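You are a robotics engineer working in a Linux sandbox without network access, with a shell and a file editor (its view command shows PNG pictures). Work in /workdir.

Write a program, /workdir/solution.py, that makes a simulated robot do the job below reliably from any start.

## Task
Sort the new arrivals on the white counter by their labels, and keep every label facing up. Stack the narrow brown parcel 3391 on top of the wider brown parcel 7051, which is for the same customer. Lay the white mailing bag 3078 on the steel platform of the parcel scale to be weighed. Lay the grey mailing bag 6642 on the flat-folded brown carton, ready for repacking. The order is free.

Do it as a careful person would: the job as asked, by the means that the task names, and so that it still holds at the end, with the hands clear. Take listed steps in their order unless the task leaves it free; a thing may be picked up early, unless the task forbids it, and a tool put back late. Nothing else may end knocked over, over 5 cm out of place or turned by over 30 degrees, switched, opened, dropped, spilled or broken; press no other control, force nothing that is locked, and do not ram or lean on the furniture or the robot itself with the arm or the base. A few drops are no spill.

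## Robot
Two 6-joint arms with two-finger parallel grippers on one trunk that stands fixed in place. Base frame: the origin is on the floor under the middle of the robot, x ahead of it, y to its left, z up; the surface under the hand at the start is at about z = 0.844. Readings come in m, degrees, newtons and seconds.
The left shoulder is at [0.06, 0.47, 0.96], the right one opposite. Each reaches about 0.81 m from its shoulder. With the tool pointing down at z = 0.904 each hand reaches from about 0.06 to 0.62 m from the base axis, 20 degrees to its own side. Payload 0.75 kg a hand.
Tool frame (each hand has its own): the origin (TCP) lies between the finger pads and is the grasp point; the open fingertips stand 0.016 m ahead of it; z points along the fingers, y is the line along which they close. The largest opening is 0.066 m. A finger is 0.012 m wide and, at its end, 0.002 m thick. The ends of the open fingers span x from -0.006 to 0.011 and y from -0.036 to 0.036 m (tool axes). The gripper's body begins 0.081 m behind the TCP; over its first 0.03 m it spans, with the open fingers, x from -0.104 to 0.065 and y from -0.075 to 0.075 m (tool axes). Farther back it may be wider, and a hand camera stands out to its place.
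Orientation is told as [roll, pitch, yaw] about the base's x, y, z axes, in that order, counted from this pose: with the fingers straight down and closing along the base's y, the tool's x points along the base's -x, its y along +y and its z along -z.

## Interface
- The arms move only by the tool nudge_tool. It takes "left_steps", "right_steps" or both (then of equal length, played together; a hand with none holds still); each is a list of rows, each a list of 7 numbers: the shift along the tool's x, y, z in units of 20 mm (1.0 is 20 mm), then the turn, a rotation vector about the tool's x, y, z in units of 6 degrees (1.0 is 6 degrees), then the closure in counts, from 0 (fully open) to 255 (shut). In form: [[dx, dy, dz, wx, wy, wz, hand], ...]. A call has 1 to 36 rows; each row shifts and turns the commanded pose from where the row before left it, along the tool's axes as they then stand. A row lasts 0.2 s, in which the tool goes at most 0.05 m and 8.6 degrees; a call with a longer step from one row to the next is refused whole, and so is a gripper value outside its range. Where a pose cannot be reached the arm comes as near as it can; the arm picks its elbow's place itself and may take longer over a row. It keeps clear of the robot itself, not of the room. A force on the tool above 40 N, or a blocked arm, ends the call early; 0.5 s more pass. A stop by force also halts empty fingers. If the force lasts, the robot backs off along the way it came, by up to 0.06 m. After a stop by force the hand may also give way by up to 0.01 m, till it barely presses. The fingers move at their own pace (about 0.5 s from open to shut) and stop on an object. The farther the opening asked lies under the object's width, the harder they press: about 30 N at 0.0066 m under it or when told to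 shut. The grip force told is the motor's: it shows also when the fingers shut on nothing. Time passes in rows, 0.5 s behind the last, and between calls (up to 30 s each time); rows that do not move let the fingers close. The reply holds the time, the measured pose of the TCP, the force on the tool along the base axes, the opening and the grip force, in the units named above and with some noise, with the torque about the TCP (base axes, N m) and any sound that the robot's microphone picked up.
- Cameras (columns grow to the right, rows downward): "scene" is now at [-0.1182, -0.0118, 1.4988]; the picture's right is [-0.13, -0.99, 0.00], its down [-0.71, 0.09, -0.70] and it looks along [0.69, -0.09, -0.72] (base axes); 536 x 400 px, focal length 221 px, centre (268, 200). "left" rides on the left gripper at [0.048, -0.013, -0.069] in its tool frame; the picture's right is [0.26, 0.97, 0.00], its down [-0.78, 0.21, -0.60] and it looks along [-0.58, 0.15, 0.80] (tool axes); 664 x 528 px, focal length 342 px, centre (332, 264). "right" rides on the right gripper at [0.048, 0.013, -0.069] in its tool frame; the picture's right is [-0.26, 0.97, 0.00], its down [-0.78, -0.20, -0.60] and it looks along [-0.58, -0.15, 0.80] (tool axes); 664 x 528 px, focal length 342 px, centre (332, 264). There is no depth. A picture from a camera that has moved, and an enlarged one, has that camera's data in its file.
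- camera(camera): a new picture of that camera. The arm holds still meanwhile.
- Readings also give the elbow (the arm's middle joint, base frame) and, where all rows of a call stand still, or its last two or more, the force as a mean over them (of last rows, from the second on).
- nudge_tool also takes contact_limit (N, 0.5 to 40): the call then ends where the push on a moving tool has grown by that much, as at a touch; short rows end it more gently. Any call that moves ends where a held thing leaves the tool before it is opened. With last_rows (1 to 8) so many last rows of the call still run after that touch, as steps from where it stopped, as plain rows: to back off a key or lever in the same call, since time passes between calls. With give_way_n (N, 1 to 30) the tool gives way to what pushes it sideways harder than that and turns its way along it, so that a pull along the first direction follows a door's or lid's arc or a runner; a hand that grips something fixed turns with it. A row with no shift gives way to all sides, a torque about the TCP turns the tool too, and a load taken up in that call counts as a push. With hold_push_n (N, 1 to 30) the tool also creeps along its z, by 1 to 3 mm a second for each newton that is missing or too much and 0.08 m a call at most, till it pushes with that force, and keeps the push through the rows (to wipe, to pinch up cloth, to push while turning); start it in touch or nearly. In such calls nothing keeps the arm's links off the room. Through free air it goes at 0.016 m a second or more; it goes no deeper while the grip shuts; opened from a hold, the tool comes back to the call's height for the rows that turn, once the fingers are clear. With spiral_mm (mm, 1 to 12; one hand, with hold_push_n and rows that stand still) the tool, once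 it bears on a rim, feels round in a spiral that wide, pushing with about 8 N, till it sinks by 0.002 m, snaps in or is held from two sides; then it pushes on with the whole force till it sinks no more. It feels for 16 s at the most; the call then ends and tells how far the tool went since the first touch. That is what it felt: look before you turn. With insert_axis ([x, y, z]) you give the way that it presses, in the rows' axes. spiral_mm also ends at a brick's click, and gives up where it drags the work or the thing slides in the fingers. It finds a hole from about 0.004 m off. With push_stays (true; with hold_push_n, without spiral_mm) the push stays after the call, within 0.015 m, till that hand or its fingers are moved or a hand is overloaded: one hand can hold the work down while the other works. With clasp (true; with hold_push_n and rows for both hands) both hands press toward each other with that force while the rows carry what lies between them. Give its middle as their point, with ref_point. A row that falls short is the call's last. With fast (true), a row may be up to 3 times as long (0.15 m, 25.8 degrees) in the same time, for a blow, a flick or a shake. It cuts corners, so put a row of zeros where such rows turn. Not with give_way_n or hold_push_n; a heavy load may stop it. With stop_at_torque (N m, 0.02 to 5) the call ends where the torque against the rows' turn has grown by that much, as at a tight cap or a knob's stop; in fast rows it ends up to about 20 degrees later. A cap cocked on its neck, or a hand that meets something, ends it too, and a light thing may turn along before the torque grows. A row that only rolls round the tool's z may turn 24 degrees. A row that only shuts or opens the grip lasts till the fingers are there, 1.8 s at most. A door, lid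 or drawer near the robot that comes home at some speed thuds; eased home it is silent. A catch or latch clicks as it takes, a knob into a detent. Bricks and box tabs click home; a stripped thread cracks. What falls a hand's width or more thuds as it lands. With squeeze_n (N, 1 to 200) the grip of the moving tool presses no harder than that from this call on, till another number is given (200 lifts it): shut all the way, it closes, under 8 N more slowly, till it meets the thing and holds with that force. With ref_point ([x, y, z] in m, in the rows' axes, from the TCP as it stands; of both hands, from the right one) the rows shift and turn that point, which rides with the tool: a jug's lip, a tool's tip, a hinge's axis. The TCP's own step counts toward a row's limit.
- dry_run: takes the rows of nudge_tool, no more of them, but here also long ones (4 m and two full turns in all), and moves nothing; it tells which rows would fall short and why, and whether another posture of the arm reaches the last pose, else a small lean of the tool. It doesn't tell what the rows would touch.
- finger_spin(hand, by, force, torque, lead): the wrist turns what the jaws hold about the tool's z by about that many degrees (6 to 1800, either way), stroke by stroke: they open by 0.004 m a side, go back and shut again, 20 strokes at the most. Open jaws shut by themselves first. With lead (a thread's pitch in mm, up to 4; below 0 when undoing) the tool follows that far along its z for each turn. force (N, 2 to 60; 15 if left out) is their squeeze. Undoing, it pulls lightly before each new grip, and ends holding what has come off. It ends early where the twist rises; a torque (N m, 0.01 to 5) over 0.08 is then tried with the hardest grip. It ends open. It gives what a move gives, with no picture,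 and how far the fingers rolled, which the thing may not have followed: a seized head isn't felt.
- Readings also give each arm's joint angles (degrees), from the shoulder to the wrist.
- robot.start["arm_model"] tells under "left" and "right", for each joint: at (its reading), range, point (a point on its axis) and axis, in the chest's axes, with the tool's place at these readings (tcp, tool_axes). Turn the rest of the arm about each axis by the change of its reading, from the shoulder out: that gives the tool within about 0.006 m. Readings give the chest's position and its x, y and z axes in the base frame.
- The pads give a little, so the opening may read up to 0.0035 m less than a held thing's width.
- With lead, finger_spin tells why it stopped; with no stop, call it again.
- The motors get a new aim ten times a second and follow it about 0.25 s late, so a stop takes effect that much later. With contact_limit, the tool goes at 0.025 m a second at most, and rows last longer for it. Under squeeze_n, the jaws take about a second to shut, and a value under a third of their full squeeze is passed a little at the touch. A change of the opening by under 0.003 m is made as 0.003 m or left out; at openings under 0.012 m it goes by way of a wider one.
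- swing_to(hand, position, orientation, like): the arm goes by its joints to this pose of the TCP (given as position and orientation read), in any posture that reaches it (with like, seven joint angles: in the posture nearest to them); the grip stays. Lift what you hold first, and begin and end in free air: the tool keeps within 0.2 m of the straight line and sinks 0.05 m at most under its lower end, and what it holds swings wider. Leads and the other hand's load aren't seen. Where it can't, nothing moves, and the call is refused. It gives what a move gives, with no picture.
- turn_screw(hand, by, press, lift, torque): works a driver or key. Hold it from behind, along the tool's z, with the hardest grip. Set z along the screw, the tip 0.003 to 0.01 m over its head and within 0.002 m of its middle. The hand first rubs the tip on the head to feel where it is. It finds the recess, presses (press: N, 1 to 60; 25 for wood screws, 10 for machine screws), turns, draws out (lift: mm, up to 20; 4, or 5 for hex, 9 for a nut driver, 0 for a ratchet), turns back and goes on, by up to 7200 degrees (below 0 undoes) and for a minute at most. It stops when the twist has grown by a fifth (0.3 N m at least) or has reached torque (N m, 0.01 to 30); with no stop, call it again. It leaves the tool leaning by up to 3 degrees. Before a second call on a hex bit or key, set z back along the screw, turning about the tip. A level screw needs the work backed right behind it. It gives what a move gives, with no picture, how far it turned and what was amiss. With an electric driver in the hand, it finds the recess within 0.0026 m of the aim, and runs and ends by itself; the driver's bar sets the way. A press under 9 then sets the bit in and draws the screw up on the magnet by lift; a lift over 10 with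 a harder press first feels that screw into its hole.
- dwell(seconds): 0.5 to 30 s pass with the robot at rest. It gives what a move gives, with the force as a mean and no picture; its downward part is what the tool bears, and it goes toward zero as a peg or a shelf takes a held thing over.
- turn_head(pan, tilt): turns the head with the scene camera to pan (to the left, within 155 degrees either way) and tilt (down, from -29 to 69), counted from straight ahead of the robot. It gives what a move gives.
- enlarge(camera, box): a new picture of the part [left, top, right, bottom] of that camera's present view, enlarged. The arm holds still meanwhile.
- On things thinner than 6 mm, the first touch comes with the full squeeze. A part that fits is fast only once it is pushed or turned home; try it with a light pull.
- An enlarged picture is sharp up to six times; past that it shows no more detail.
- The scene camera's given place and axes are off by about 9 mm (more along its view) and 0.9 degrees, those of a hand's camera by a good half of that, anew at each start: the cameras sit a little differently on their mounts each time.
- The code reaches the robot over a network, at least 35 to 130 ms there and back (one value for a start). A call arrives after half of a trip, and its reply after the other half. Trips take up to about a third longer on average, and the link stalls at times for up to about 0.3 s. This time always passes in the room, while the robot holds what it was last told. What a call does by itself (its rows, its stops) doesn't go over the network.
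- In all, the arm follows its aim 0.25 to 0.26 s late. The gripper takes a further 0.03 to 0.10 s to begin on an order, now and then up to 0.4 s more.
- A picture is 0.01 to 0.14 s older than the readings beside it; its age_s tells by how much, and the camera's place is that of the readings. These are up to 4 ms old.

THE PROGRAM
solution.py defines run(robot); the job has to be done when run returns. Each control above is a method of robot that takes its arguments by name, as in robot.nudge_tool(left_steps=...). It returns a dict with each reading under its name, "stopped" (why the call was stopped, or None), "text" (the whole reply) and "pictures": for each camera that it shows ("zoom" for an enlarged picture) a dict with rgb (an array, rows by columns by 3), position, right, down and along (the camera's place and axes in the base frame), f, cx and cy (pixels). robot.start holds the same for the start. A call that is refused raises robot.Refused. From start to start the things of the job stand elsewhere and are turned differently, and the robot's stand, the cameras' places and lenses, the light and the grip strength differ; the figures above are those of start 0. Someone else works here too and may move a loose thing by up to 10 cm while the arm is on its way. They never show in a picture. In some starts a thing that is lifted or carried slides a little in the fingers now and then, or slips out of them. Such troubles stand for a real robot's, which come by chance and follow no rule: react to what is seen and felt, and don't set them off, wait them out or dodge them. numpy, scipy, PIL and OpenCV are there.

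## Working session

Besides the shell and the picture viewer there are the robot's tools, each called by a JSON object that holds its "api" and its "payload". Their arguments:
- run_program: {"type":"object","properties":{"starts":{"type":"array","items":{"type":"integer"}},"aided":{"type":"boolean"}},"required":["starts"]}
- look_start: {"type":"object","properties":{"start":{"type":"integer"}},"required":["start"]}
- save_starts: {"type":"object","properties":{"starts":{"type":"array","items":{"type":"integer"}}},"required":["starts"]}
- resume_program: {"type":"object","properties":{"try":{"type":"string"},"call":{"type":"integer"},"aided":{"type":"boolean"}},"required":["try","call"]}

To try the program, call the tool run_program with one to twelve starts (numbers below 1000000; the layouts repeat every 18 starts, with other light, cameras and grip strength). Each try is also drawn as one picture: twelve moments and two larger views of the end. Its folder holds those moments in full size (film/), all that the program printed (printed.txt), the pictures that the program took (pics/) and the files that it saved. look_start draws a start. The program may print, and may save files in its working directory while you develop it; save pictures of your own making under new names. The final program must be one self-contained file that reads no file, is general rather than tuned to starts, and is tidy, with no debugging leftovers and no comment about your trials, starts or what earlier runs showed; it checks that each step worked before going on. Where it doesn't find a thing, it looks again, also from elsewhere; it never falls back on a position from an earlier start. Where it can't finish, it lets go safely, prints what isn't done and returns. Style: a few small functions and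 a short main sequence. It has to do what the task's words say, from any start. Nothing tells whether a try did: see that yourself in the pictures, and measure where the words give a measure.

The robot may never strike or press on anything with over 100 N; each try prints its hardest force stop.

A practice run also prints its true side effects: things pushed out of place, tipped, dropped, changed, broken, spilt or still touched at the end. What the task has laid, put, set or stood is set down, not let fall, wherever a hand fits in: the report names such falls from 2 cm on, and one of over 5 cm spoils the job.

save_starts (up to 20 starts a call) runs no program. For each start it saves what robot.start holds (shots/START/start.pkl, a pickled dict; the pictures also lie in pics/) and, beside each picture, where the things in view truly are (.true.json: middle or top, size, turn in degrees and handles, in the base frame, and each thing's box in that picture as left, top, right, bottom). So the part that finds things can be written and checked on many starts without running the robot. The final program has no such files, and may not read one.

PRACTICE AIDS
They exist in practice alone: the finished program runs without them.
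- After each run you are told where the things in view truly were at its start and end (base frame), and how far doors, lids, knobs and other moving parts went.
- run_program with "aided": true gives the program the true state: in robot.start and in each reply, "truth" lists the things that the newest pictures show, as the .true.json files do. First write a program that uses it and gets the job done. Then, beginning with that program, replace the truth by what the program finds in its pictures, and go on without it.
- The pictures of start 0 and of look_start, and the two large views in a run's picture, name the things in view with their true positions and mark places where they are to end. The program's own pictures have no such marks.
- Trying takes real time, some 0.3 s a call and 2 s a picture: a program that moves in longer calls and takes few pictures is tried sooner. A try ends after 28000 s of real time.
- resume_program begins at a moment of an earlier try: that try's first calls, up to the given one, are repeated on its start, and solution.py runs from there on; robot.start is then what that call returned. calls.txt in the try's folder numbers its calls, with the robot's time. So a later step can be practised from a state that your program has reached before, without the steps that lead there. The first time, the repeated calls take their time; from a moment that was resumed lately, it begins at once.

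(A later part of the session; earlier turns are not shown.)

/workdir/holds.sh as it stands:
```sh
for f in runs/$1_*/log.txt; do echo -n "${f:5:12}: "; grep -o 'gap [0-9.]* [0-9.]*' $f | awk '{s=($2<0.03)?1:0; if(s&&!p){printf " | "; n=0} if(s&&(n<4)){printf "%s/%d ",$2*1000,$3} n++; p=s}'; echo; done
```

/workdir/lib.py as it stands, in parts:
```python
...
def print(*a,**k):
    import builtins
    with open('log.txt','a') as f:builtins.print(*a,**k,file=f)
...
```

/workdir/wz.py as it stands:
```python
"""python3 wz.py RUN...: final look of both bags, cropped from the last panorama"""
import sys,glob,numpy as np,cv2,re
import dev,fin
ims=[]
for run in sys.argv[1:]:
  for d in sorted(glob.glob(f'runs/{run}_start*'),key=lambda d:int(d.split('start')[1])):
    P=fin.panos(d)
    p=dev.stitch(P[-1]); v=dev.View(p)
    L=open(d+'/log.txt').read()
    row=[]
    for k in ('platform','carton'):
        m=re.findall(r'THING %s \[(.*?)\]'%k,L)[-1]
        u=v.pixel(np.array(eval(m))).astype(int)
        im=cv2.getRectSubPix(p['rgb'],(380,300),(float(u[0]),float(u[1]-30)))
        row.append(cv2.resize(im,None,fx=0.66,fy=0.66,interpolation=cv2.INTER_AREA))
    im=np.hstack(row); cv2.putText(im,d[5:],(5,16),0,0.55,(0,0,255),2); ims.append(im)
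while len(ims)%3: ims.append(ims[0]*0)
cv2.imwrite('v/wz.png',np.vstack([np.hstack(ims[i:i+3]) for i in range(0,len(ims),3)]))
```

```bash
cd /workdir && ls *.py *.sh; tail -45 runs/036_start113/log.txt | cut -c1-260
```

```text
dev.py
dev_022.py
dev_025.py
dev_old.py
fin.py
fq.py
holds.sh
hv.py
hv2.py
hx.py
lb.py
lib.py
lm.py
mk.sh
mont.py
nums.py
p1.py
p10.py
p11.py
p12.py
p13.py
p14.py
p2.py
p3.py
p3b.py
p4.py
p5.py
p6.py
p7.py
p8.py
p9.py
plans.py
ps.py
px.py
q1.py
q2.py
q3.py
q4.py
q5.py
rel.py
rs.py
show.sh
solution.py
stm.py
sum.py
t1.py
t2.py
t3.py
t4.py
t5.py
t6.py
t7.py
t8.py
tv.py
vis0.py
vision.py
wz.py
  r 114.8 aim [0.6351, -0.1961, 0.99] err [-1.0, -2.5, 1.7] [0.3, 0.6, -0.7] F [-30.3, -8.3, -5.9] gap 0.066 0.0 q [15, 44, 0, 44, 37, 70, -63]  
look [5.0855, 1.3314, 3.4477]
  r 116.4 aim [0.6495, -0.1922, 0.92] err [-1.7, -1.5, 2.7] [0.4, 0.5, -0.3] F [-11.4, -4.4, 2.6] gap 0.066 0.0 q [15, 51, 0, 46, 39, 64, -68]  
glance [0.0002, -0.0036, 0.025]
  patch [0.6982, -0.157, 0.87] 1471 0.6963 0.6881 -0.0765
bag [0.6967, -0.1803, 0.87] glance [0.695, -0.165, 0.87] 92.2026
look [4.5516, 0.7415, 2.9978]
  patch [0.6983, -0.1665, 0.87] 2412 0.6783 0.6988 -0.0626
  patch [0.7077, 0.0762, 0.87] 1358 0.496 1.2476 -0.1936
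bag [0.6967, -0.1803, 0.87] hand [0.7, -0.17, 0.87] 92.2026
  r 117.8 aim [0.645, -0.1942, 0.955] err [-2.0, -0.1, -27.2] [0.0, 2.6, -0.1] F [-3.7, -0.2, -8.1] gap 0.066 0.2 q [15, 51, 0, 44, 38, 67, -66]  
  r 119.0 aim [0.6525, -0.1922, 0.92] err [-2.9, -0.3, 0.6] [0.6, 1.0, 0.0] F [-25.6, -7.2, 0.0] gap 0.066 0.1 q [15, 52, 0, 44, 39, 65, -68]  
  r 120.7 aim [0.6532, -0.192, 0.87] err [0.8, 1.1, 8.4] [1.0, -0.0, -0.2] F [6.0, 1.2, 6.5] gap 0.066 0.0 q [15, 54, 0, 47, 42, 59, -73]  
  r 121.5 aim [0.6532, -0.192, 0.866] err [1.0, 1.1, 10.8] [1.6, 0.0, -0.5] F [13.5, 2.2, 8.9] gap 0.066 0.3 q [15, 54, 0, 48, 43, 59, -73]  
  r 122.2 aim [0.6532, -0.192, 0.862] err [1.9, 1.1, 14.8] [1.6, -0.3, -0.5] F [5.9, -0.2, 10.5] gap 0.066 0.0 q [15, 54, 0, 48, 43, 58, -74]  
  r 123.0 aim [0.6532, -0.192, 0.858] err [2.4, 1.7, 18.1] [1.9, -0.5, -0.7] F [10.3, -0.2, 11.9] gap 0.066 0.0 q [15, 55, 0, 48, 43, 58, -74]  
  r 126.2 aim [0.6532, -0.192, 0.858] err [1.3, 3.7, 15.1] [1.9, -0.4, -0.3] F [2.5, 1.5, 9.3] gap 0.0145 16.0 q [15, 55, 0, 48, 43, 58, -74]  
  r 129.8 aim [0.6213, -0.2007, 1.03] err [2.8, 1.1, -26.8] [0.1, 2.9, -0.1] F [17.2, 5.4, -4.2] gap 0.0117 16.6 q [15, 44, 0, 43, 37, 73, -60]  
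  r 131.8 aim [0.5101, -0.2259, 1.02] err [2.8, -1.7, -12.6] [0.4, 2.1, 0.1] F [18.9, 5.0, -0.6] gap 0.013 18.3 q [15, 16, 0, 88, 42, 59, -73]  
glance [0.0002, -0.0036, 0.025]
find_box 0.36 0.85 [0.4698, -0.227, 0.8504, 0.0, 0.0, -85.8777] 0.8947
target [0.4703, -0.227, 0.85] glance [0.4702, -0.2271, 0.85] -85.8777
  r 134.2 aim [0.5001, -0.2263, 0.98] err [-0.0, -0.9, -8.2] [0.4, 1.7, 0.0] F [9.5, 2.5, -3.0] gap 0.0018 17.1 q [16, 16, 0, 95, 45, 53, -79]  
  r 136.6 aim [0.4172, -0.2295, 0.928] err [-0.5, -0.7, -5.0] [0.4, 1.1, -0.1] F [16.1, 4.2, -2.2] gap 0.0015 16.1 q [18, 11, 0, 112, 49, 52, -79]  
  r 137.9 aim [0.4431, -0.2285, 0.89] err [-5.7, 2.3, 6.4] [1.0, 0.5, 0.3] F [-13.2, -4.1, 3.6] gap 0.0013 16.0 q [17, 18, 0, 109, 52, 51, -84]  
  r 139.5 aim [0.4431, -0.2285, 0.89] err [-4.0, 2.5, 5.6] [1.0, 0.3, 0.0] F [-9.0, -3.6, 3.1] gap 0.066 0.1 q [17, 18, 0, 109, 52, 50, -84]  
  r 141.0 aim [0.4431, -0.2285, 1.01] err [-1.6, -0.5, -12.9] [0.5, 2.0, -0.1] F [-2.0, 1.2, -9.7] gap 0.066 0.0 q [17, 10, 0, 98, 42, 64, -67]  
  l 141.8 aim [0.27, 0.47, 1.12] err [2.6, 0.5, -2.6] [-1.0, -0.1, -0.3] F [10.7, -0.6, 6.4] gap 0.0656 0.1 q [-1, -27, 0, 105, 1, 102, -1]  
  r 145.3 aim [0.27, -0.47, 1.12] err [1.7, 1.0, -5.7] [1.4, 1.0, 0.4] F [0.8, 1.5, -9.1] gap 0.066 0.0 q [-1, -26, 0, 105, 1, 102, -1]  
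panorama [0.4702, -0.227, 0.8504, 0.0, 0.0, -85.8657] 0.831 [0.0005, -0.0036, 0.0246]
find_box 0.164 0.918 [0.78, 0.1776, 0.924, 0.0, 0.0, -26.9397] 0.442
find_box 0.164 1.012 [0.6802, 0.1488, 1.006, 0.0, 0.0, 151.0721] 0.6956
find_box 0.199 0.938 [0.6697, 0.1424, 0.9322, 0.0, 0.0, -181.4618] 0.4087
keys [0.314, 0.4732, 0.878] [0.3126, 0.3045, 0.878]
  patch [0.5365, 0.42, 0.87] 1533 1.0 0.9877 0.0139
  patch [0.7343, 0.1217, 0.87] 1267 0.0852 0.9424 0.0561
  patch [0.8564, 0.212, 0.87] 1200 0.3491 0.8267 0.009
  patch [0.4915, -0.2327, 0.87] 996 0.4341 0.7659 -0.093
find_box 0.36 0.85 [0.4706, -0.227, 0.8501, 0.0, 0.0, 274.0754] 0.8312
THING narrow [0.671, 0.147, 1.012] 151.0721
THING wide [0.6619, 0.141, 0.938] -181.4618
THING white [0.4773, 0.3874, 0.93] 90.0
THING platform [0.4583, 0.3876, 0.888] 89.5284
THING grey [0.4769, -0.2257, 0.886] 92.2026
THING carton [0.4706, -0.227, 0.85] 274.0754
```

```bash
cd /workdir && bash holds.sh 036; bash holds.sh 035; python3 - <<'E'
import cv2,numpy as np
d='runs/036_start113/pics/'
ims=[cv2.imread(d+f) for f in ('117_zoom.png','118_right.png','130_zoom.png')]
import glob
print(glob.glob('runs/036_start113/film/*'))
ims=[cv2.resize(i,(600,450)) for i in ims]
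cv2.imwrite('v/a.png',np.hstack(ims))
E
ls runs/036_start113
```

```text
036_start111:  | 22.4/17 12.9/18 12/17 9.5/17  | 24.5/17 21.1/18 12.9/20 12.9/20 
036_start113:  | 13.9/16 11.2/17 9.7/14 8.8/15  | 14.5/16 11.7/16 13/18 1.8/17 
036_start116:  | 13.6/16 12.4/20 12.4/20 12.1/20  | 10.9/20 10.5/21 9.9/19 10.2/19 
036_start117:  | 23.2/18 22.7/17 22.7/17 22.3/15  | 14.2/21 13.5/18 13.1/18 13/17 
036_start118:  | 20.9/18 19.8/21 19.6/20 19.1/18  | 23.2/17 3/19 1.8/18 1.8/18 
036_start119:  | 14.8/11 12.6/19 12.2/18 12.2/19  | 15.2/17 12.2/18 12.9/18 9.6/19 
036_start120:  | 14/16 12.2/18 11.9/17 11.9/17  | 14.8/18 13/18 13/17 12.2/21 
036_start121:  | 12.9/17 11.2/20 11.2/20 10.9/18  | 14.3/17 13.6/18 13.6/17 13.3/16 
036_start122:  | 13.7/20 12.7/18 12.2/16 11.8/17  | 15.8/18 15.4/17 15.1/16 15.1/16 
036_start123:  | 21.2/18 13/18 12.6/18 2.2/18  | 14.4/18 12.6/17 12.6/17 13/18 
036_start124:  | 10.6/17 10.2/18 10.2/18 10.2/18  | 16.2/19 14.7/19 14.2/17 13.4/18 
036_start125:  | 13.3/17 12.8/18 12.6/17 12.6/17  | 22.8/17 0/25  | 5.8/20 4.3/19 4.1/18 4.1/17 
035_start108:  | 12.9/18 12/17 11.7/19 11.4/19  | 9.6/17 4.2/17 3.6/18 3.6/18  | 10.5/17 11.7/22 11.7/21 11.7/21 
035_start109:  | 21.3/18 2.7/18 1.5/19 1.5/18  | 15.6/19 15.2/18 15.2/18 14.8/18 
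035_start110:  | 18.9/15 12.7/15 10.9/15 10.6/14  | 11.8/14 11.8/14 11.7/16 11.7/17  | 13.7/16 12.4/15 12.4/16 12.4/15 
035_start111:  | 23.6/17 20.9/19 20.9/18 20.3/19  | 27.7/17 15/9 0/26  | 12.2/18 10.1/17 9.1/17 9.3/17 
035_start112:  | 14/16 13.3/19 13.3/19 13.3/20  | 13.3/16 9.7/18 8.6/19 8.6/19  | 1.2/29 1.6/20 1.2/20 1.6/20 
035_start113:  | 13.2/15 11/16 11/16 11/16  | 1.8/18 1.8/17 1.8/17 1.8/18 
035_start114:  | 12.9/18 12.4/18 12.2/18 10.9/18  | 15.1/17 13.8/17 12.9/17 12.1/17 
035_start115:  | 13.5/17 1.5/17 1.7/17 1.7/18  | 13.1/12 11.8/19 11.8/19 11.8/19 
035_start116:  | 22/0  | 13.6/18 13.3/18 13.3/18 13.3/17  | 7.7/18 1.5/25 1.5/25 1.5/24  | 14.6/15 12.7/19 12.1/17 11.5/16 
['runs/036_start113/film/06_78s.png', 'runs/036_start113/film/10_145s.png', 'runs/036_start113/film/08_106s.png', 'runs/036_start113/film/03_38s.png', 'runs/036_start113/film/09_121s.png', 'runs/036_start113/film/00_0s.png', 'runs/036_start113/film/02_27s.png', 'runs/036_start113/film/11_147s.png', 'runs/036_start113/film/04_49s.png', 'runs/036_start113/film/01_7s.png', 'runs/036_start113/film/07_96s.png', 'runs/036_start113/film/05_63s.png']
calls.txt
film
film.png
log.txt
pics
printed.txt
solution.py
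```

View /workdir/v/a.png

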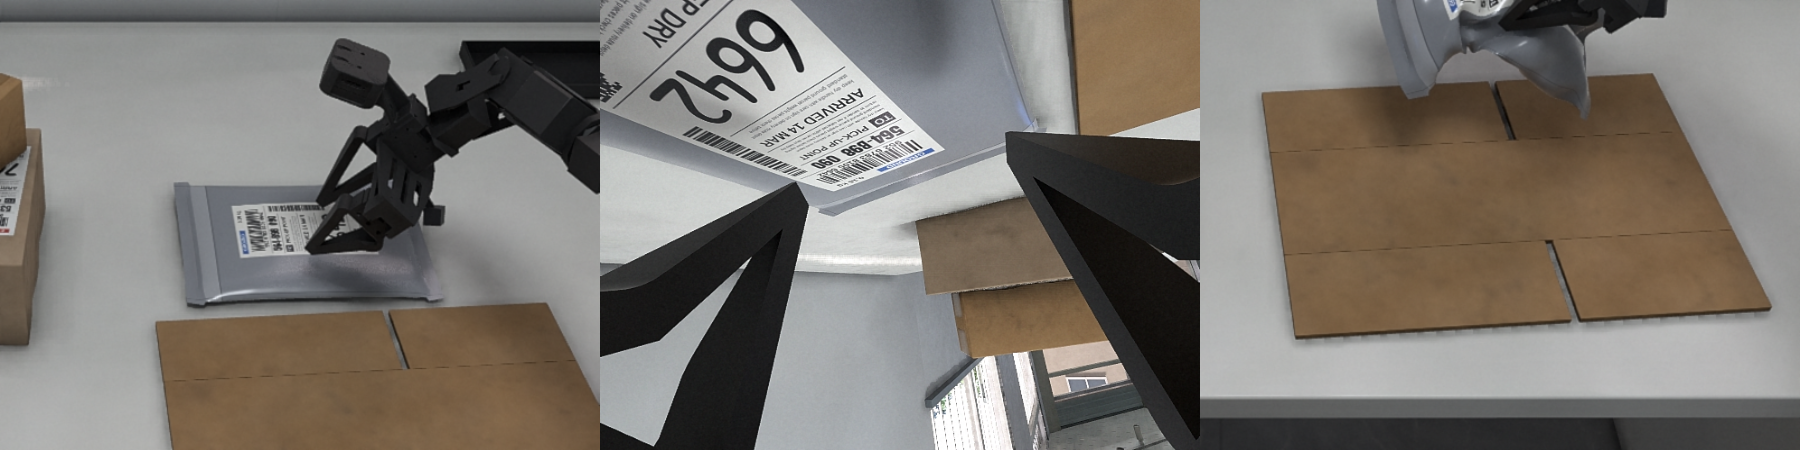

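{"api": "run_program", "payload": {"starts": [30005,30023,30041,30059,30077,30095,30011,30029,30047,30065,30083,30101]}}

```text
start 30005: the program ran to its end; ended at 199 s after 166 calls; force stops 0; side effects: none; picture: runs/037_start30005/film.png
truly, at the start (base frame, m): parcel middle [0.409, -0.015, 0.881], turned -24.0 degrees; parcel middle [0.63, 0.013, 0.891], turned 10.0 degrees; mailing bag middle [0.674, 0.249, 0.854]; scale platform top [0.449, 0.28, 0.888], turned -90.0 degrees; mailing bag middle [0.689, -0.283, 0.855]; flat-folded carton middle [0.467, -0.418, 0.847], turned -95.0 degrees; scale tare key middle [0.304, 0.2, 0.877], slid to -0.0 (shut 0.0, open 0.002); parcel scale middle [0.42, 0.28, 0.866], turned -90.0 degrees; scale power switch middle [0.305, 0.365, 0.879], turned to 12.0 degrees (shut -12.0, open 12.0)
truly, at the end (base frame, m): parcel middle [0.634, 0.008, 0.976], turned 51.0 degrees; parcel middle [0.63, 0.013, 0.891], turned 10.0 degrees; mailing bag middle [0.456, 0.275, 0.912]; scale platform top [0.449, 0.28, 0.888], turned -90.0 degrees; mailing bag middle [0.496, -0.418, 0.877]; flat-folded carton middle [0.467, -0.418, 0.847], turned -95.0 degrees; scale power switch middle [0.305, 0.365, 0.879], turned to 12.0 degrees (shut -12.0, open 12.0); parcel scale middle [0.42, 0.28, 0.866], turned -90.0 degrees; scale tare key middle [0.304, 0.2, 0.877], slid to -0.0 (shut 0.0, open 0.002)
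truly, parts that move: scale tare key slides from 0 (shut) to 2 (open) mm: -0 at the start, -0 to -0 on the way, -0 at the end; scale power switch turns from -12 (shut) to 12 (open) degrees: 12 at the start, 12 to 12 on the way, 12 at the end
Looking again: stopped in row 3 (left hand): the held thing left the tool; the commanded pose is now the measured one
All sorted.

start 30023: the program ran to its end; ended at 145 s after 123 calls; force stops 0; side effects: none; picture: runs/037_start30023/film.png
truly, at the start (base frame, m): parcel middle [0.409, -0.015, 0.881], turned -24.0 degrees; parcel middle [0.63, 0.013, 0.891], turned 10.0 degrees; mailing bag middle [0.674, 0.249, 0.854]; scale platform top [0.449, 0.28, 0.888], turned -90.0 degrees; mailing bag middle [0.689, -0.283, 0.855]; flat-folded carton middle [0.467, -0.418, 0.847], turned -95.0 degrees; scale tare key middle [0.304, 0.2, 0.877], slid to -0.0 (shut 0.0, open 0.002); parcel scale middle [0.42, 0.28, 0.866], turned -90.0 degrees; scale power switch middle [0.305, 0.365, 0.879], turned to 12.0 degrees (shut -12.0, open 12.0)
truly, at the end (base frame, m): parcel middle [0.631, 0.008, 0.976], turned 48.0 degrees; parcel middle [0.63, 0.013, 0.891], turned 10.0 degrees; mailing bag middle [0.445, 0.277, 0.909]; scale platform top [0.449, 0.28, 0.888], turned -90.0 degrees; mailing bag middle [0.474, -0.412, 0.874]; flat-folded carton middle [0.467, -0.418, 0.847], turned -95.0 degrees; scale power switch middle [0.305, 0.365, 0.879], turned to 12.0 degrees (shut -12.0, open 12.0); parcel scale middle [0.42, 0.28, 0.866], turned -90.0 degrees; scale tare key middle [0.304, 0.2, 0.877], slid to -0.0 (shut 0.0, open 0.002)
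truly, parts that move: scale tare key slides from 0 (shut) to 2 (open) mm: -0 at the start, -0 to -0 on the way, -0 at the end; scale power switch turns from -12 (shut) to 12 (open) degrees: 12 at the start, 12 to 12 on the way, 12 at the end
All sorted.

start 30041: the program ran to its end; ended at 356 s after 294 calls; force stops 0; side effects: none; picture: runs/037_start30041/film.png
truly, at the start (base frame, m): parcel middle [0.409, -0.015, 0.881], turned -24.0 degrees; parcel middle [0.63, 0.013, 0.891], turned 10.0 degrees; mailing bag middle [0.674, 0.249, 0.854]; scale platform top [0.449, 0.28, 0.888], turned -90.0 degrees; mailing bag middle [0.689, -0.283, 0.855]; flat-folded carton middle [0.467, -0.418, 0.847], turned -95.0 degrees; scale tare key middle [0.304, 0.2, 0.877], slid to -0.0 (shut 0.0, open 0.002); parcel scale middle [0.42, 0.28, 0.866], turned -90.0 degrees; scale power switch middle [0.305, 0.365, 0.879], turned to 12.0 degrees (shut -12.0, open 12.0)
truly, at the end (base frame, m): parcel middle [0.409, -0.015, 0.881], turned -24.0 degrees; parcel middle [0.63, 0.013, 0.891], turned 10.0 degrees; mailing bag middle [0.44, 0.277, 0.903]; scale platform top [0.449, 0.28, 0.888], turned -90.0 degrees; mailing bag middle [0.471, -0.413, 0.873]; flat-folded carton middle [0.466, -0.418, 0.847], turned -95.0 degrees; scale power switch middle [0.305, 0.365, 0.879], turned to 12.0 degrees (shut -12.0, open 12.0); parcel scale middle [0.42, 0.28, 0.866], turned -90.0 degrees; scale tare key middle [0.304, 0.2, 0.877], slid to -0.0 (shut 0.0, open 0.002)
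truly, parts that move: scale tare key slides from 0 (shut) to 2 (open) mm: -0 at the start, -0 to -0 on the way, -0 at the end; scale power switch turns from -12 (shut) to 12 (open) degrees: 12 at the start, 12 to 12 on the way, 12 at the end
Looking again: a finger landed on the narrow parcel
Looking again: a finger landed on the narrow parcel
Looking again: a finger landed on the narrow parcel
Looking again: a finger landed on the narrow parcel
Looking again: a finger landed on the narrow parcel
Looking again: a finger landed on the narrow parcel
Looking again: a finger landed on the narrow parcel
Not done: parcel 3391 is not stacked on parcel 7051

start 30059: the program ran to its end; ended at 185 s after 155 calls; force stops 0; side effects: none; picture: runs/037_start30059/film.png
truly, at the start (base frame, m): parcel middle [0.409, -0.015, 0.881], turned -24.0 degrees; parcel middle [0.63, 0.013, 0.891], turned 10.0 degrees; mailing bag middle [0.674, 0.248, 0.854]; scale platform top [0.449, 0.28, 0.888], turned -90.0 degrees; mailing bag middle [0.689, -0.283, 0.855]; flat-folded carton middle [0.467, -0.418, 0.847], turned -95.0 degrees; scale tare key middle [0.304, 0.2, 0.877], slid to -0.0 (shut 0.0, open 0.002); parcel scale middle [0.42, 0.28, 0.866], turned -90.0 degrees; scale power switch middle [0.305, 0.365, 0.879], turned to 12.0 degrees (shut -12.0, open 12.0)
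truly, at the end (base frame, m): parcel middle [0.64, 0.007, 0.976], turned 50.0 degrees; parcel middle [0.63, 0.013, 0.891], turned 10.0 degrees; mailing bag middle [0.456, 0.278, 0.909]; mailing bag middle [0.46, -0.4, 0.871]; flat-folded carton middle [0.466, -0.418, 0.847], turned -95.0 degrees; scale power switch middle [0.305, 0.365, 0.879], turned to 12.0 degrees (shut -12.0, open 12.0); parcel scale middle [0.42, 0.28, 0.866], turned -90.0 degrees; scale tare key middle [0.304, 0.2, 0.877], slid to -0.0 (shut 0.0, open 0.002)
truly, parts that move: scale tare key slides from 0 (shut) to 2 (open) mm: -0 at the start, -0 to -0 on the way, -0 at the end; scale power switch turns from -12 (shut) to 12 (open) degrees: 12 at the start, 12 to 12 on the way, 12 at the end
Looking again: a finger landed on the narrow parcel
All sorted.

start 30077: the program ran to its end; ended at 142 s after 120 calls; force stops 0; side effects: none; picture: runs/037_start30077/film.png
truly, at the start (base frame, m): parcel middle [0.409, -0.015, 0.881], turned -24.0 degrees; parcel middle [0.63, 0.013, 0.891], turned 10.0 degrees; mailing bag middle [0.674, 0.248, 0.854]; scale platform top [0.449, 0.28, 0.888], turned -90.0 degrees; mailing bag middle [0.689, -0.283, 0.855]; flat-folded carton middle [0.467, -0.418, 0.847], turned -95.0 degrees; scale tare key middle [0.304, 0.2, 0.877], slid to -0.0 (shut 0.0, open 0.002); parcel scale middle [0.42, 0.28, 0.866], turned -90.0 degrees; scale power switch middle [0.305, 0.365, 0.879], turned to 12.0 degrees (shut -12.0, open 12.0)
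truly, at the end (base frame, m): parcel middle [0.634, 0.011, 0.976], turned 46.0 degrees; parcel middle [0.63, 0.013, 0.891], turned 10.0 degrees; mailing bag middle [0.453, 0.271, 0.909]; scale platform top [0.449, 0.28, 0.888], turned -90.0 degrees; mailing bag middle [0.483, -0.41, 0.88]; flat-folded carton middle [0.467, -0.418, 0.847], turned -95.0 degrees; scale power switch middle [0.305, 0.365, 0.879], turned to 12.0 degrees (shut -12.0, open 12.0); parcel scale middle [0.42, 0.28, 0.866], turned -90.0 degrees; scale tare key middle [0.304, 0.2, 0.877], slid to -0.0 (shut 0.0, open 0.002)
truly, parts that move: scale tare key slides from 0 (shut) to 2 (open) mm: -0 at the start, -0 to -0 on the way, -0 at the end; scale power switch turns from -12 (shut) to 12 (open) degrees: 12 at the start, 12 to 12 on the way, 12 at the end
All sorted.

start 30095: the program ran to its end; ended at 190 s after 160 calls; force stops 0; side effects: none; picture: runs/037_start30095/film.png
truly, at the start (base frame, m): parcel middle [0.409, -0.015, 0.881], turned -24.0 degrees; parcel middle [0.63, 0.013, 0.891], turned 10.0 degrees; mailing bag middle [0.674, 0.249, 0.854]; scale platform top [0.449, 0.28, 0.888], turned -90.0 degrees; mailing bag middle [0.689, -0.283, 0.855]; flat-folded carton middle [0.467, -0.418, 0.847], turned -95.0 degrees; scale tare key middle [0.304, 0.2, 0.877], slid to -0.0 (shut 0.0, open 0.002); parcel scale middle [0.42, 0.28, 0.866], turned -90.0 degrees; scale power switch middle [0.305, 0.365, 0.879], turned to 12.0 degrees (shut -12.0, open 12.0)
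truly, at the end (base frame, m): parcel middle [0.641, 0.01, 0.976], turned 51.0 degrees; parcel middle [0.63, 0.013, 0.891], turned 10.0 degrees; mailing bag middle [0.458, 0.278, 0.907]; scale platform top [0.449, 0.28, 0.888], turned -90.0 degrees; mailing bag middle [0.462, -0.419, 0.873]; flat-folded carton middle [0.467, -0.418, 0.847], turned -95.0 degrees; scale power switch middle [0.305, 0.365, 0.879], turned to 12.0 degrees (shut -12.0, open 12.0); parcel scale middle [0.42, 0.28, 0.866], turned -90.0 degrees; scale tare key middle [0.304, 0.2, 0.877], slid to -0.0 (shut 0.0, open 0.002)
truly, parts that move: scale tare key slides from 0 (shut) to 2 (open) mm: -0 at the start, -0 to -0 on the way, -0 at the end; scale power switch turns from -12 (shut) to 12 (open) degrees: 12 at the start, 12 to 12 on the way, 12 at the end
Looking again: a finger landed on the narrow parcel
All sorted.

start 30011: the program ran to its end; ended at 185 s after 162 calls; force stops 0; side effects: none; picture: runs/037_start30011/film.png
truly, at the start (base frame, m): parcel middle [0.369, 0.084, 0.881], turned 74.0 degrees; parcel middle [0.651, 0.141, 0.891], turned 88.0 degrees; mailing bag middle [0.674, 0.348, 0.854]; scale platform top [0.449, 0.38, 0.888], turned -90.0 degrees; mailing bag middle [0.688, -0.182, 0.855]; flat-folded carton middle [0.46, -0.226, 0.847], turned -86.0 degrees; scale tare key middle [0.304, 0.3, 0.877], slid to -0.0 (shut 0.0, open 0.002); parcel scale middle [0.42, 0.38, 0.866], turned -90.0 degrees; scale power switch middle [0.305, 0.465, 0.879], turned to 12.0 degrees (shut -12.0, open 12.0)
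truly, at the end (base frame, m): parcel middle [0.66, 0.142, 0.976], turned 80.0 degrees; parcel middle [0.651, 0.141, 0.891], turned 88.0 degrees; mailing bag middle [0.46, 0.366, 0.908]; mailing bag middle [0.489, -0.219, 0.881]; flat-folded carton middle [0.46, -0.226, 0.847], turned -86.0 degrees; scale power switch middle [0.305, 0.465, 0.879], turned to 12.0 degrees (shut -12.0, open 12.0); scale tare key middle [0.304, 0.3, 0.877], slid to -0.0 (shut 0.0, open 0.002); parcel scale middle [0.42, 0.38, 0.866], turned -90.0 degrees
truly, parts that move: scale tare key slides from 0 (shut) to 2 (open) mm: -0 at the start, -0 to -0 on the way, -0 at the end; scale power switch turns from -12 (shut) to 12 (open) degrees: 12 at the start, 12 to 12 on the way, 12 at the end
Looking again: stopped in row 4 (left hand): the held thing left the tool; the commanded pose is now the measured one
All sorted.

start 30029: the program ran to its end; ended at 140 s after 122 calls; force stops 0; side effects: none; picture: runs/037_start30029/film.png
truly, at the start (base frame, m): parcel middle [0.369, 0.084, 0.881], turned 74.0 degrees; parcel middle [0.651, 0.141, 0.891], turned 88.0 degrees; mailing bag middle [0.674, 0.348, 0.854]; scale platform top [0.449, 0.38, 0.888], turned -90.0 degrees; mailing bag middle [0.688, -0.182, 0.855]; flat-folded carton middle [0.46, -0.226, 0.847], turned -86.0 degrees; scale tare key middle [0.304, 0.3, 0.877], slid to -0.0 (shut 0.0, open 0.002); parcel scale middle [0.42, 0.38, 0.866], turned -90.0 degrees; scale power switch middle [0.305, 0.465, 0.879], turned to 12.0 degrees (shut -12.0, open 12.0)
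truly, at the end (base frame, m): parcel middle [0.658, 0.14, 0.976], turned 82.0 degrees; parcel middle [0.651, 0.141, 0.891], turned 88.0 degrees; mailing bag middle [0.474, 0.376, 0.908]; scale platform top [0.449, 0.38, 0.888], turned -90.0 degrees; mailing bag middle [0.437, -0.204, 0.877]; flat-folded carton middle [0.46, -0.226, 0.847], turned -86.0 degrees; scale power switch middle [0.305, 0.465, 0.879], turned to 12.0 degrees (shut -12.0, open 12.0); scale tare key middle [0.304, 0.3, 0.877], slid to -0.0 (shut 0.0, open 0.002); parcel scale middle [0.42, 0.38, 0.866], turned -90.0 degrees
truly, parts that move: scale tare key slides from 0 (shut) to 2 (open) mm: -0 at the start, -0 to -0 on the way, -0 at the end; scale power switch turns from -12 (shut) to 12 (open) degrees: 12 at the start, 12 to 12 on the way, 12 at the end
All sorted.

start 30047: the program ran to its end; ended at 148 s after 126 calls; force stops 0; side effects: none; picture: runs/037_start30047/film.png
truly, at the start (base frame, m): parcel middle [0.369, 0.084, 0.881], turned 74.0 degrees; parcel middle [0.651, 0.141, 0.891], turned 88.0 degrees; mailing bag middle [0.674, 0.349, 0.854]; scale platform top [0.449, 0.38, 0.888], turned -90.0 degrees; mailing bag middle [0.688, -0.182, 0.855]; flat-folded carton middle [0.46, -0.226, 0.847], turned -86.0 degrees; scale tare key middle [0.304, 0.3, 0.877], slid to -0.0 (shut 0.0, open 0.002); parcel scale middle [0.42, 0.38, 0.866], turned -90.0 degrees; scale power switch middle [0.305, 0.465, 0.879], turned to 12.0 degrees (shut -12.0, open 12.0)
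truly, at the end (base frame, m): parcel middle [0.661, 0.145, 0.976], turned 74.0 degrees; parcel middle [0.651, 0.141, 0.891], turned 88.0 degrees; mailing bag middle [0.469, 0.378, 0.91]; mailing bag middle [0.461, -0.226, 0.878]; flat-folded carton middle [0.46, -0.226, 0.847], turned -86.0 degrees; scale power switch middle [0.305, 0.465, 0.879], turned to 12.0 degrees (shut -12.0, open 12.0); scale tare key middle [0.304, 0.3, 0.877], slid to -0.0 (shut 0.0, open 0.002); parcel scale middle [0.42, 0.38, 0.866], turned -90.0 degrees
truly, parts that move: scale tare key slides from 0 (shut) to 2 (open) mm: -0 at the start, -0 to -0 on the way, -0 at the end; scale power switch turns from -12 (shut) to 12 (open) degrees: 12 at the start, 12 to 12 on the way, 12 at the end
All sorted.

start 30065: the program ran to its end; ended at 149 s after 121 calls; force stops 0; side effects: none; picture: runs/037_start30065/film.png
truly, at the start (base frame, m): parcel middle [0.369, 0.084, 0.881], turned 74.0 degrees; parcel middle [0.651, 0.141, 0.891], turned 88.0 degrees; mailing bag middle [0.674, 0.348, 0.854]; scale platform top [0.449, 0.38, 0.888], turned -90.0 degrees; mailing bag middle [0.688, -0.182, 0.855]; flat-folded carton middle [0.46, -0.226, 0.847], turned -86.0 degrees; scale tare key middle [0.304, 0.3, 0.877], slid to -0.0 (shut 0.0, open 0.002); parcel scale middle [0.42, 0.38, 0.866], turned -90.0 degrees; scale power switch middle [0.305, 0.465, 0.879], turned to 12.0 degrees (shut -12.0, open 12.0)
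truly, at the end (base frame, m): parcel middle [0.654, 0.152, 0.976], turned 79.0 degrees; parcel middle [0.651, 0.141, 0.891], turned 88.0 degrees; mailing bag middle [0.454, 0.378, 0.91]; mailing bag middle [0.471, -0.219, 0.873]; flat-folded carton middle [0.46, -0.226, 0.847], turned -86.0 degrees; scale power switch middle [0.305, 0.465, 0.879], turned to 12.0 degrees (shut -12.0, open 12.0); scale tare key middle [0.304, 0.3, 0.877], slid to -0.0 (shut 0.0, open 0.002); parcel scale middle [0.42, 0.38, 0.866], turned -90.0 degrees
truly, parts that move: scale tare key slides from 0 (shut) to 2 (open) mm: -0 at the start, -0 to -0 on the way, -0 at the end; scale power switch turns from -12 (shut) to 12 (open) degrees: 12 at the start, 12 to 12 on the way, 12 at the end
All sorted.

start 30083: the program ran to its end; ended at 140 s after 121 calls; force stops 0; side effects: none; picture: runs/037_start30083/film.png
truly, at the start (base frame, m): parcel middle [0.369, 0.084, 0.881], turned 74.0 degrees; parcel middle [0.651, 0.141, 0.891], turned 88.0 degrees; mailing bag middle [0.674, 0.348, 0.854]; scale platform top [0.449, 0.38, 0.888], turned -90.0 degrees; mailing bag middle [0.688, -0.182, 0.855]; flat-folded carton middle [0.46, -0.226, 0.847], turned -86.0 degrees; scale tare key middle [0.304, 0.3, 0.877], slid to -0.0 (shut 0.0, open 0.002); parcel scale middle [0.42, 0.38, 0.866], turned -90.0 degrees; scale power switch middle [0.305, 0.465, 0.879], turned to 12.0 degrees (shut -12.0, open 12.0)
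truly, at the end (base frame, m): parcel middle [0.654, 0.146, 0.976], turned 61.0 degrees; parcel middle [0.651, 0.141, 0.891], turned 88.0 degrees; mailing bag middle [0.47, 0.377, 0.906]; scale platform top [0.449, 0.38, 0.888], turned -90.0 degrees; mailing bag middle [0.458, -0.223, 0.881]; flat-folded carton middle [0.46, -0.226, 0.847], turned -86.0 degrees; scale power switch middle [0.305, 0.465, 0.879], turned to 12.0 degrees (shut -12.0, open 12.0); scale tare key middle [0.304, 0.3, 0.877], slid to -0.0 (shut 0.0, open 0.002); parcel scale middle [0.42, 0.38, 0.866], turned -90.0 degrees
truly, parts that move: scale tare key slides from 0 (shut) to 2 (open) mm: -0 at the start, -0 to -0 on the way, -0 at the end; scale power switch turns from -12 (shut) to 12 (open) degrees: 12 at the start, 12 to 12 on the way, 12 at the end
All sorted.

start 30101: the program ran to its end; ended at 192 s after 160 calls; force stops 0; side effects: none; picture: runs/037_start30101/film.png
truly, at the start (base frame, m): parcel middle [0.369, 0.084, 0.881], turned 74.0 degrees; parcel middle [0.651, 0.141, 0.891], turned 88.0 degrees; mailing bag middle [0.674, 0.349, 0.854]; scale platform top [0.449, 0.38, 0.888], turned -90.0 degrees; mailing bag middle [0.688, -0.182, 0.855]; flat-folded carton middle [0.46, -0.226, 0.847], turned -86.0 degrees; scale tare key middle [0.304, 0.3, 0.877], slid to -0.0 (shut 0.0, open 0.002); parcel scale middle [0.42, 0.38, 0.866], turned -90.0 degrees; scale power switch middle [0.305, 0.465, 0.879], turned to 12.0 degrees (shut -12.0, open 12.0)
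truly, at the end (base frame, m): parcel middle [0.653, 0.137, 0.976], turned 83.0 degrees; parcel middle [0.651, 0.141, 0.891], turned 88.0 degrees; mailing bag middle [0.477, 0.397, 0.909]; scale platform top [0.44, 0.381, 0.888], turned -90.0 degrees; mailing bag middle [0.472, -0.197, 0.873]; flat-folded carton middle [0.46, -0.226, 0.847], turned -86.0 degrees; scale power switch middle [0.296, 0.467, 0.879], turned to 12.0 degrees (shut -12.0, open 12.0); scale tare key middle [0.295, 0.302, 0.877], slid to -0.0 (shut 0.0, open 0.002); parcel scale middle [0.411, 0.381, 0.866], turned -90.0 degrees
truly, parts that move: scale tare key slides from 0 (shut) to 2 (open) mm: -0 at the start, -0 to -0 on the way, -0 at the end; scale power switch turns from -12 (shut) to 12 (open) degrees: 12 at the start, 12 to 12 on the way, 12 at the end
Looking again: stopped in row 2 (left hand): the held thing left the tool; the commanded pose is now the measured one
All sorted.
```

```bash
cd /workdir && for s in 037_start30041 ; do grep -B14 -m2 SETBACK runs/$s/log.txt | cut -c1-230; done; for s in 037_start30059 037_start30095 036_start116; do echo $s; grep -B7 SETBACK runs/$s/log.txt | cut -c1-230; done
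```

```text
  l 24.5 aim [0.4207, 0.0095, 0.993] err [-0.5, -1.1, -17.9] [1.1, 1.6, -0.3] F [20.3, -14.2, -1.1] gap 0.066 0.1 q [37, 38, 0, 65, 56, 71, -93]  
  l 25.8 aim [0.4207, 0.0095, 0.958] err [-1.3, -0.6, -0.1] [-0.1, 0.1, -0.4] F [6.6, -5.3, 3.2] gap 0.066 0.0 q [37, 38, 0, 69, 58, 68, -98]  
look [-9.9437, 7.6705, 10.0606]
servo [0.4136, -0.0078, 0.935, -1.9314, 3.4812, 68.7516] 0.4885 error [-5.9652, 0.085, -3.899]
glance [0.007, -0.0, -0.0076]
find_box 0.164 0.918 [0.4311, -0.0226, 0.912, 0.0, 0.0, 66.0525] 0.5773
narrow by hand [0.4135, -0.0068, 0.9347] survey [0.4257, -0.0214, 0.918] glance [0.4255, -0.0224, 0.918] 66.0525
  l 28.1 aim [0.4207, 0.0095, 0.954] err [-1.6, -0.1, 0.9] [-0.1, -0.1, -0.3] F [5.7, -4.4, 3.7] gap 0.066 0.0 q [37, 38, 0, 69, 58, 67, -99]  
  l 28.9 aim [0.4207, 0.0095, 0.95] err [-1.5, 0.2, 3.6] [-0.3, -0.3, -0.4] F [3.8, -3.7, 5.1] gap 0.066 0.1 q [36, 38, 0, 69, 58, 67, -100]  
  l 29.8 aim [0.4207, 0.0095, 0.946] err [-1.3, 0.5, 6.2] [-0.4, -0.4, -0.3] F [2.8, -2.2, 4.6] gap 0.066 0.0 q [36, 38, 0, 70, 58, 67, -100]  
  l 30.6 aim [0.4207, 0.0095, 0.942] err [-0.8, 0.1, 7.3] [-0.5, -0.5, -0.4] F [1.8, -1.0, 5.0] gap 0.066 0.0 q [36, 38, 0, 70, 58, 67, -100]  
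  l 31.5 aim [0.4207, 0.0095, 0.938] err [-0.6, -0.2, 8.2] [-0.6, -0.5, -0.3] F [2.9, 0.2, 5.7] gap 0.066 0.0 q [36, 38, 0, 70, 59, 66, -101]  
  l 32.3 aim [0.4207, 0.0095, 0.934] err [-0.5, -0.8, 10.6] [-1.0, -0.7, -0.4] F [3.6, -1.9, 8.3] gap 0.066 0.1 q [36, 39, 0, 70, 59, 66, -102]  
  l 33.2 aim [0.4207, 0.0095, 0.93] err [0.0, -1.6, 14.3] [-1.4, -0.9, -0.3] F [-0.2, 1.5, 7.9] gap 0.066 0.1 q [36, 39, 0, 70, 60, 66, -102]  
SETBACK a finger landed on the narrow parcel
--
  l 64.1 aim [0.4197, 0.0114, 0.9458] err [-1.6, -1.1, 8.9] [-0.5, -0.4, -0.5] F [2.2, -1.1, 4.6] gap 0.066 0.0 q [37, 37, 0, 70, 58, 66, -100]  
look [-9.8849, 7.8758, 10.0094]
servo [0.4141, -0.0074, 0.9347, -1.7352, 3.379, 67.0516] 0.4948 error [-5.4911, 2.1911, -1.076]
  l 65.5 aim [0.4239, 0.0156, 0.9797] err [-2.2, 0.0, -14.5] [0.6, 1.4, -0.3] F [-4.6, 1.5, -6.6] gap 0.066 0.1 q [36, 37, 0, 68, 57, 69, -96]  
  l 66.8 aim [0.4239, 0.0156, 0.9447] err [-1.2, -0.4, 8.6] [-0.5, -0.4, -0.4] F [2.0, -1.8, 5.8] gap 0.066 0.0 q [36, 37, 0, 70, 58, 67, -101]  
look [-9.5262, 7.7972, 10.3347]
servo [0.4144, -0.0075, 0.935, -2.0373, 3.3672, 67.002] 0.5036 error [0.8245, 0.1689, 0.3839]
glance [-0.0051, 0.0146, -0.0077]
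find_box 0.164 0.918 [0.4191, -0.0069, 0.912, 0.0, 0.0, 66.8197] 0.591
narrow by hand [0.4143, -0.0068, 0.9344] survey [0.4134, -0.0067, 0.918] glance [0.4135, -0.0067, 0.918] 66.8197
  l 69.0 aim [0.4239, 0.0156, 0.9407] err [-1.1, -0.4, 8.7] [-0.6, -0.4, -0.4] F [2.1, -0.7, 5.3] gap 0.066 0.0 q [36, 38, 0, 71, 58, 66, -101]  
  l 69.9 aim [0.4239, 0.0156, 0.9367] err [-1.8, -0.4, 8.6] [-0.6, -0.4, -0.5] F [1.6, -2.1, 5.0] gap 0.066 0.0 q [36, 38, 0, 71, 59, 66, -102]  
  l 70.8 aim [0.4239, 0.0156, 0.9327] err [-1.1, -1.4, 11.9] [-0.9, -0.5, -0.4] F [-2.3, 2.5, 5.9] gap 0.066 0.0 q [36, 38, 0, 71, 59, 66, -102]  
  l 71.6 aim [0.4239, 0.0156, 0.9287] err [-0.4, -2.2, 15.2] [-1.3, -0.9, -0.4] F [1.4, 0.0, 8.7] gap 0.066 0.0 q [36, 38, 0, 71, 60, 66, -103]  
SETBACK a finger landed on the narrow parcel
037_start30059
servo [0.4138, -0.0172, 0.9355, -1.9579, 3.2315, 68.9392] 0.4707 error [-1.3816, 0.1123, 0.05]
glance [-0.01, 0.0, 0.0107]
find_box 0.164 0.918 [0.4192, -0.0217, 0.912, 0.0, 0.0, 64.4032] 0.5801
narrow by hand [0.4136, -0.0166, 0.935] survey [0.4133, -0.0214, 0.918] glance [0.4137, -0.0215, 0.918] 64.4032
  l 29.5 aim [0.4215, 0.003, 0.9505] err [0.3, -0.3, 3.9] [-0.0, -0.3, -0.1] F [7.5, -4.4, 3.4] gap 0.0659 0.1 q [37, 39, 0, 67, 56, 67, -96]  
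  l 30.3 aim [0.4215, 0.003, 0.9465] err [-0.2, -0.3, 6.1] [-0.1, -0.4, -0.2] F [3.7, -4.0, 5.0] gap 0.0659 0.0 q [37, 39, 0, 67, 57, 67, -97]  
  l 31.1 aim [0.4215, 0.003, 0.9425] err [0.1, -0.4, 9.0] [-0.3, -0.6, -0.2] F [2.6, -1.3, 4.6] gap 0.0659 0.1 q [37, 39, 0, 67, 57, 67, -98]  
SETBACK a finger landed on the narrow parcel
037_start30095
servo [0.4141, -0.0178, 0.9335, -0.7607, 2.4571, 68.4816] 0.4999 error [0.2276, 0.5414, -2.3317]
glance [-0.0126, -0.0, 0.0135]
find_box 0.164 0.918 [0.4249, -0.014, 0.915, 0.0, 0.0, 64.4145] 0.5499
narrow by hand [0.4141, -0.0173, 0.933] survey [0.4224, -0.0128, 0.918] glance [0.4221, -0.014, 0.918] 64.4145
  l 32.5 aim [0.4239, 0.0027, 0.9529] err [-0.9, 0.2, 2.7] [-0.2, 0.0, -0.5] F [1.5, -0.7, 3.0] gap 0.0659 0.1 q [37, 40, 0, 64, 54, 69, -92]  
  l 33.3 aim [0.4239, 0.0027, 0.9489] err [-0.6, 0.2, 5.7] [-0.4, -0.3, -0.4] F [4.4, -2.8, 4.3] gap 0.0659 0.1 q [37, 40, 0, 64, 55, 69, -93]  
  l 34.2 aim [0.4239, 0.0027, 0.9449] err [-0.3, -0.1, 8.1] [-0.6, -0.4, -0.2] F [3.3, -1.1, 4.4] gap 0.0659 0.0 q [37, 40, 0, 65, 55, 68, -93]  
SETBACK a finger landed on the narrow parcel
036_start116
glance [-0.0006, 0.0, 0.0006]
find_box 0.164 0.918 [0.3903, -0.0233, 0.9123, 0.0, 0.0, 135.885] 0.6867
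narrow by hand [0.3968, -0.0197, 0.9232] survey [0.385, -0.0227, 0.918] glance [0.3853, -0.0231, 0.918] 135.885
  r 30.3 aim [0.4154, -0.0339, 0.9393] err [0.0, 0.8, 4.0] [0.2, 0.1, 0.3] F [-7.2, -5.6, 2.3] gap 0.066 0.2 q [38, 53, 0, 37, 40, 98, -92]  
  r 31.2 aim [0.4154, -0.0339, 0.9353] err [0.3, 0.8, 4.6] [0.3, -0.1, 0.2] F [1.3, -0.3, 4.9] gap 0.066 0.2 q [38, 53, 0, 38, 40, 97, -92]  
  r 31.9 aim [0.4154, -0.0339, 0.9313] err [0.5, 1.0, 7.1] [0.4, -0.1, 0.2] F [11.0, 6.9, 9.9] gap 0.066 0.1 q [38, 53, 0, 38, 40, 97, -92]  
  r 32.7 aim [0.4154, -0.0339, 0.9273] err [1.1, 0.5, 10.3] [0.7, 0.4, -0.2] F [23.1, 12.5, 16.6] gap 0.066 0.0 q [38, 52, 0, 39, 40, 96, -92]  
SETBACK a finger landed on the narrow parcel
--
glance [0.0109, 0.003, 0.001]
find_box 0.164 0.918 [0.4021, -0.0203, 0.9121, 0.0, 0.0, 135.6189] 0.6818
narrow by hand [0.3969, -0.0195, 0.9239] survey [0.3967, -0.0197, 0.918] glance [0.397, -0.0201, 0.918] 135.6189
  r 66.1 aim [0.4145, -0.0343, 0.9384] err [0.4, 0.4, 3.4] [-0.1, 0.3, 0.1] F [-10.2, -9.5, 1.4] gap 0.066 0.1 q [37, 53, 0, 39, 44, 97, -93]  
  r 66.9 aim [0.4145, -0.0343, 0.9344] err [1.2, 0.7, 5.3] [0.2, -0.0, 0.1] F [6.7, 3.4, 6.4] gap 0.066 0.0 q [37, 53, 0, 39, 44, 97, -93]  
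  r 67.7 aim [0.4145, -0.0343, 0.9304] err [1.4, 0.0, 7.0] [0.5, 0.6, -0.3] F [23.5, 13.4, 14.2] gap 0.066 0.1 q [36, 53, 0, 40, 45, 96, -94]  
  r 68.4 aim [0.4145, -0.0343, 0.9264] err [1.7, -0.1, 10.8] [0.6, 0.6, -0.5] F [22.9, 11.3, 16.6] gap 0.066 0.1 q [36, 53, 0, 40, 45, 96, -94]  
SETBACK a finger landed on the narrow parcel
```

```bash
cd /workdir && python3 wz.py 037; bash holds.sh 037
```

```text
037_start300:  | 22.8/15 20.7/16 19.2/17 0/5  | 12/17 3.6/21 3.6/22 3.9/22  | 24.3/16 12.9/15 12.9/15 11.4/23 
037_start300:  | 25.5/0  | 14.4/15 13.3/15 13.3/14 12.6/14  | 3.7/16 4.1/17 3.7/16 3.3/15 
037_start300:  | 23/17 20.7/19 20.6/17 20.5/17  | 14.2/17 13.2/17 13.1/17 13.1/17 
037_start300:  | 14.7/14 12.3/14 11.9/14 11.9/14  | 15.7/14 11.9/14 11.9/14 11.9/14 
037_start300:  | 12.8/18 12.1/18 12.1/18 11.6/20  | 16.6/18 14.5/17 14.4/17 11.3/13 
037_start300:  | 13.3/17 12.1/19 11.8/18 9/19  | 16.1/17 14.3/17 13.3/18 13.3/18 
037_start300:  | 17/15 12.6/14 12.6/14 11.8/15  | 16.3/17 15.5/14 15.5/15 15.5/14 
037_start300:  | 14.3/17 13.3/16 13.3/15 11.8/17  | 14.6/17 13.6/16 13/17 13/16 
037_start300:  | 21.1/15 11.3/17 12.1/19 10.9/16  | 17.2/15 10.9/26 10.9/26 10.9/26 
037_start300:  | 13.1/19 11.1/18 10.9/17 9.7/17  | 18/13 12.2/19 12.2/18 11.7/17 
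037_start300:  | 13.2/17 13.2/16 13.2/16 13.2/16  | 15.5/16 12.5/19 11.8/17 11.8/17 
037_start301:  | 21.1/18 18.4/18 0/0  | 0.8/33 0.8/33 0.8/32 0.8/33  | 18.2/18 12.7/18 12.2/20 12/20 
```

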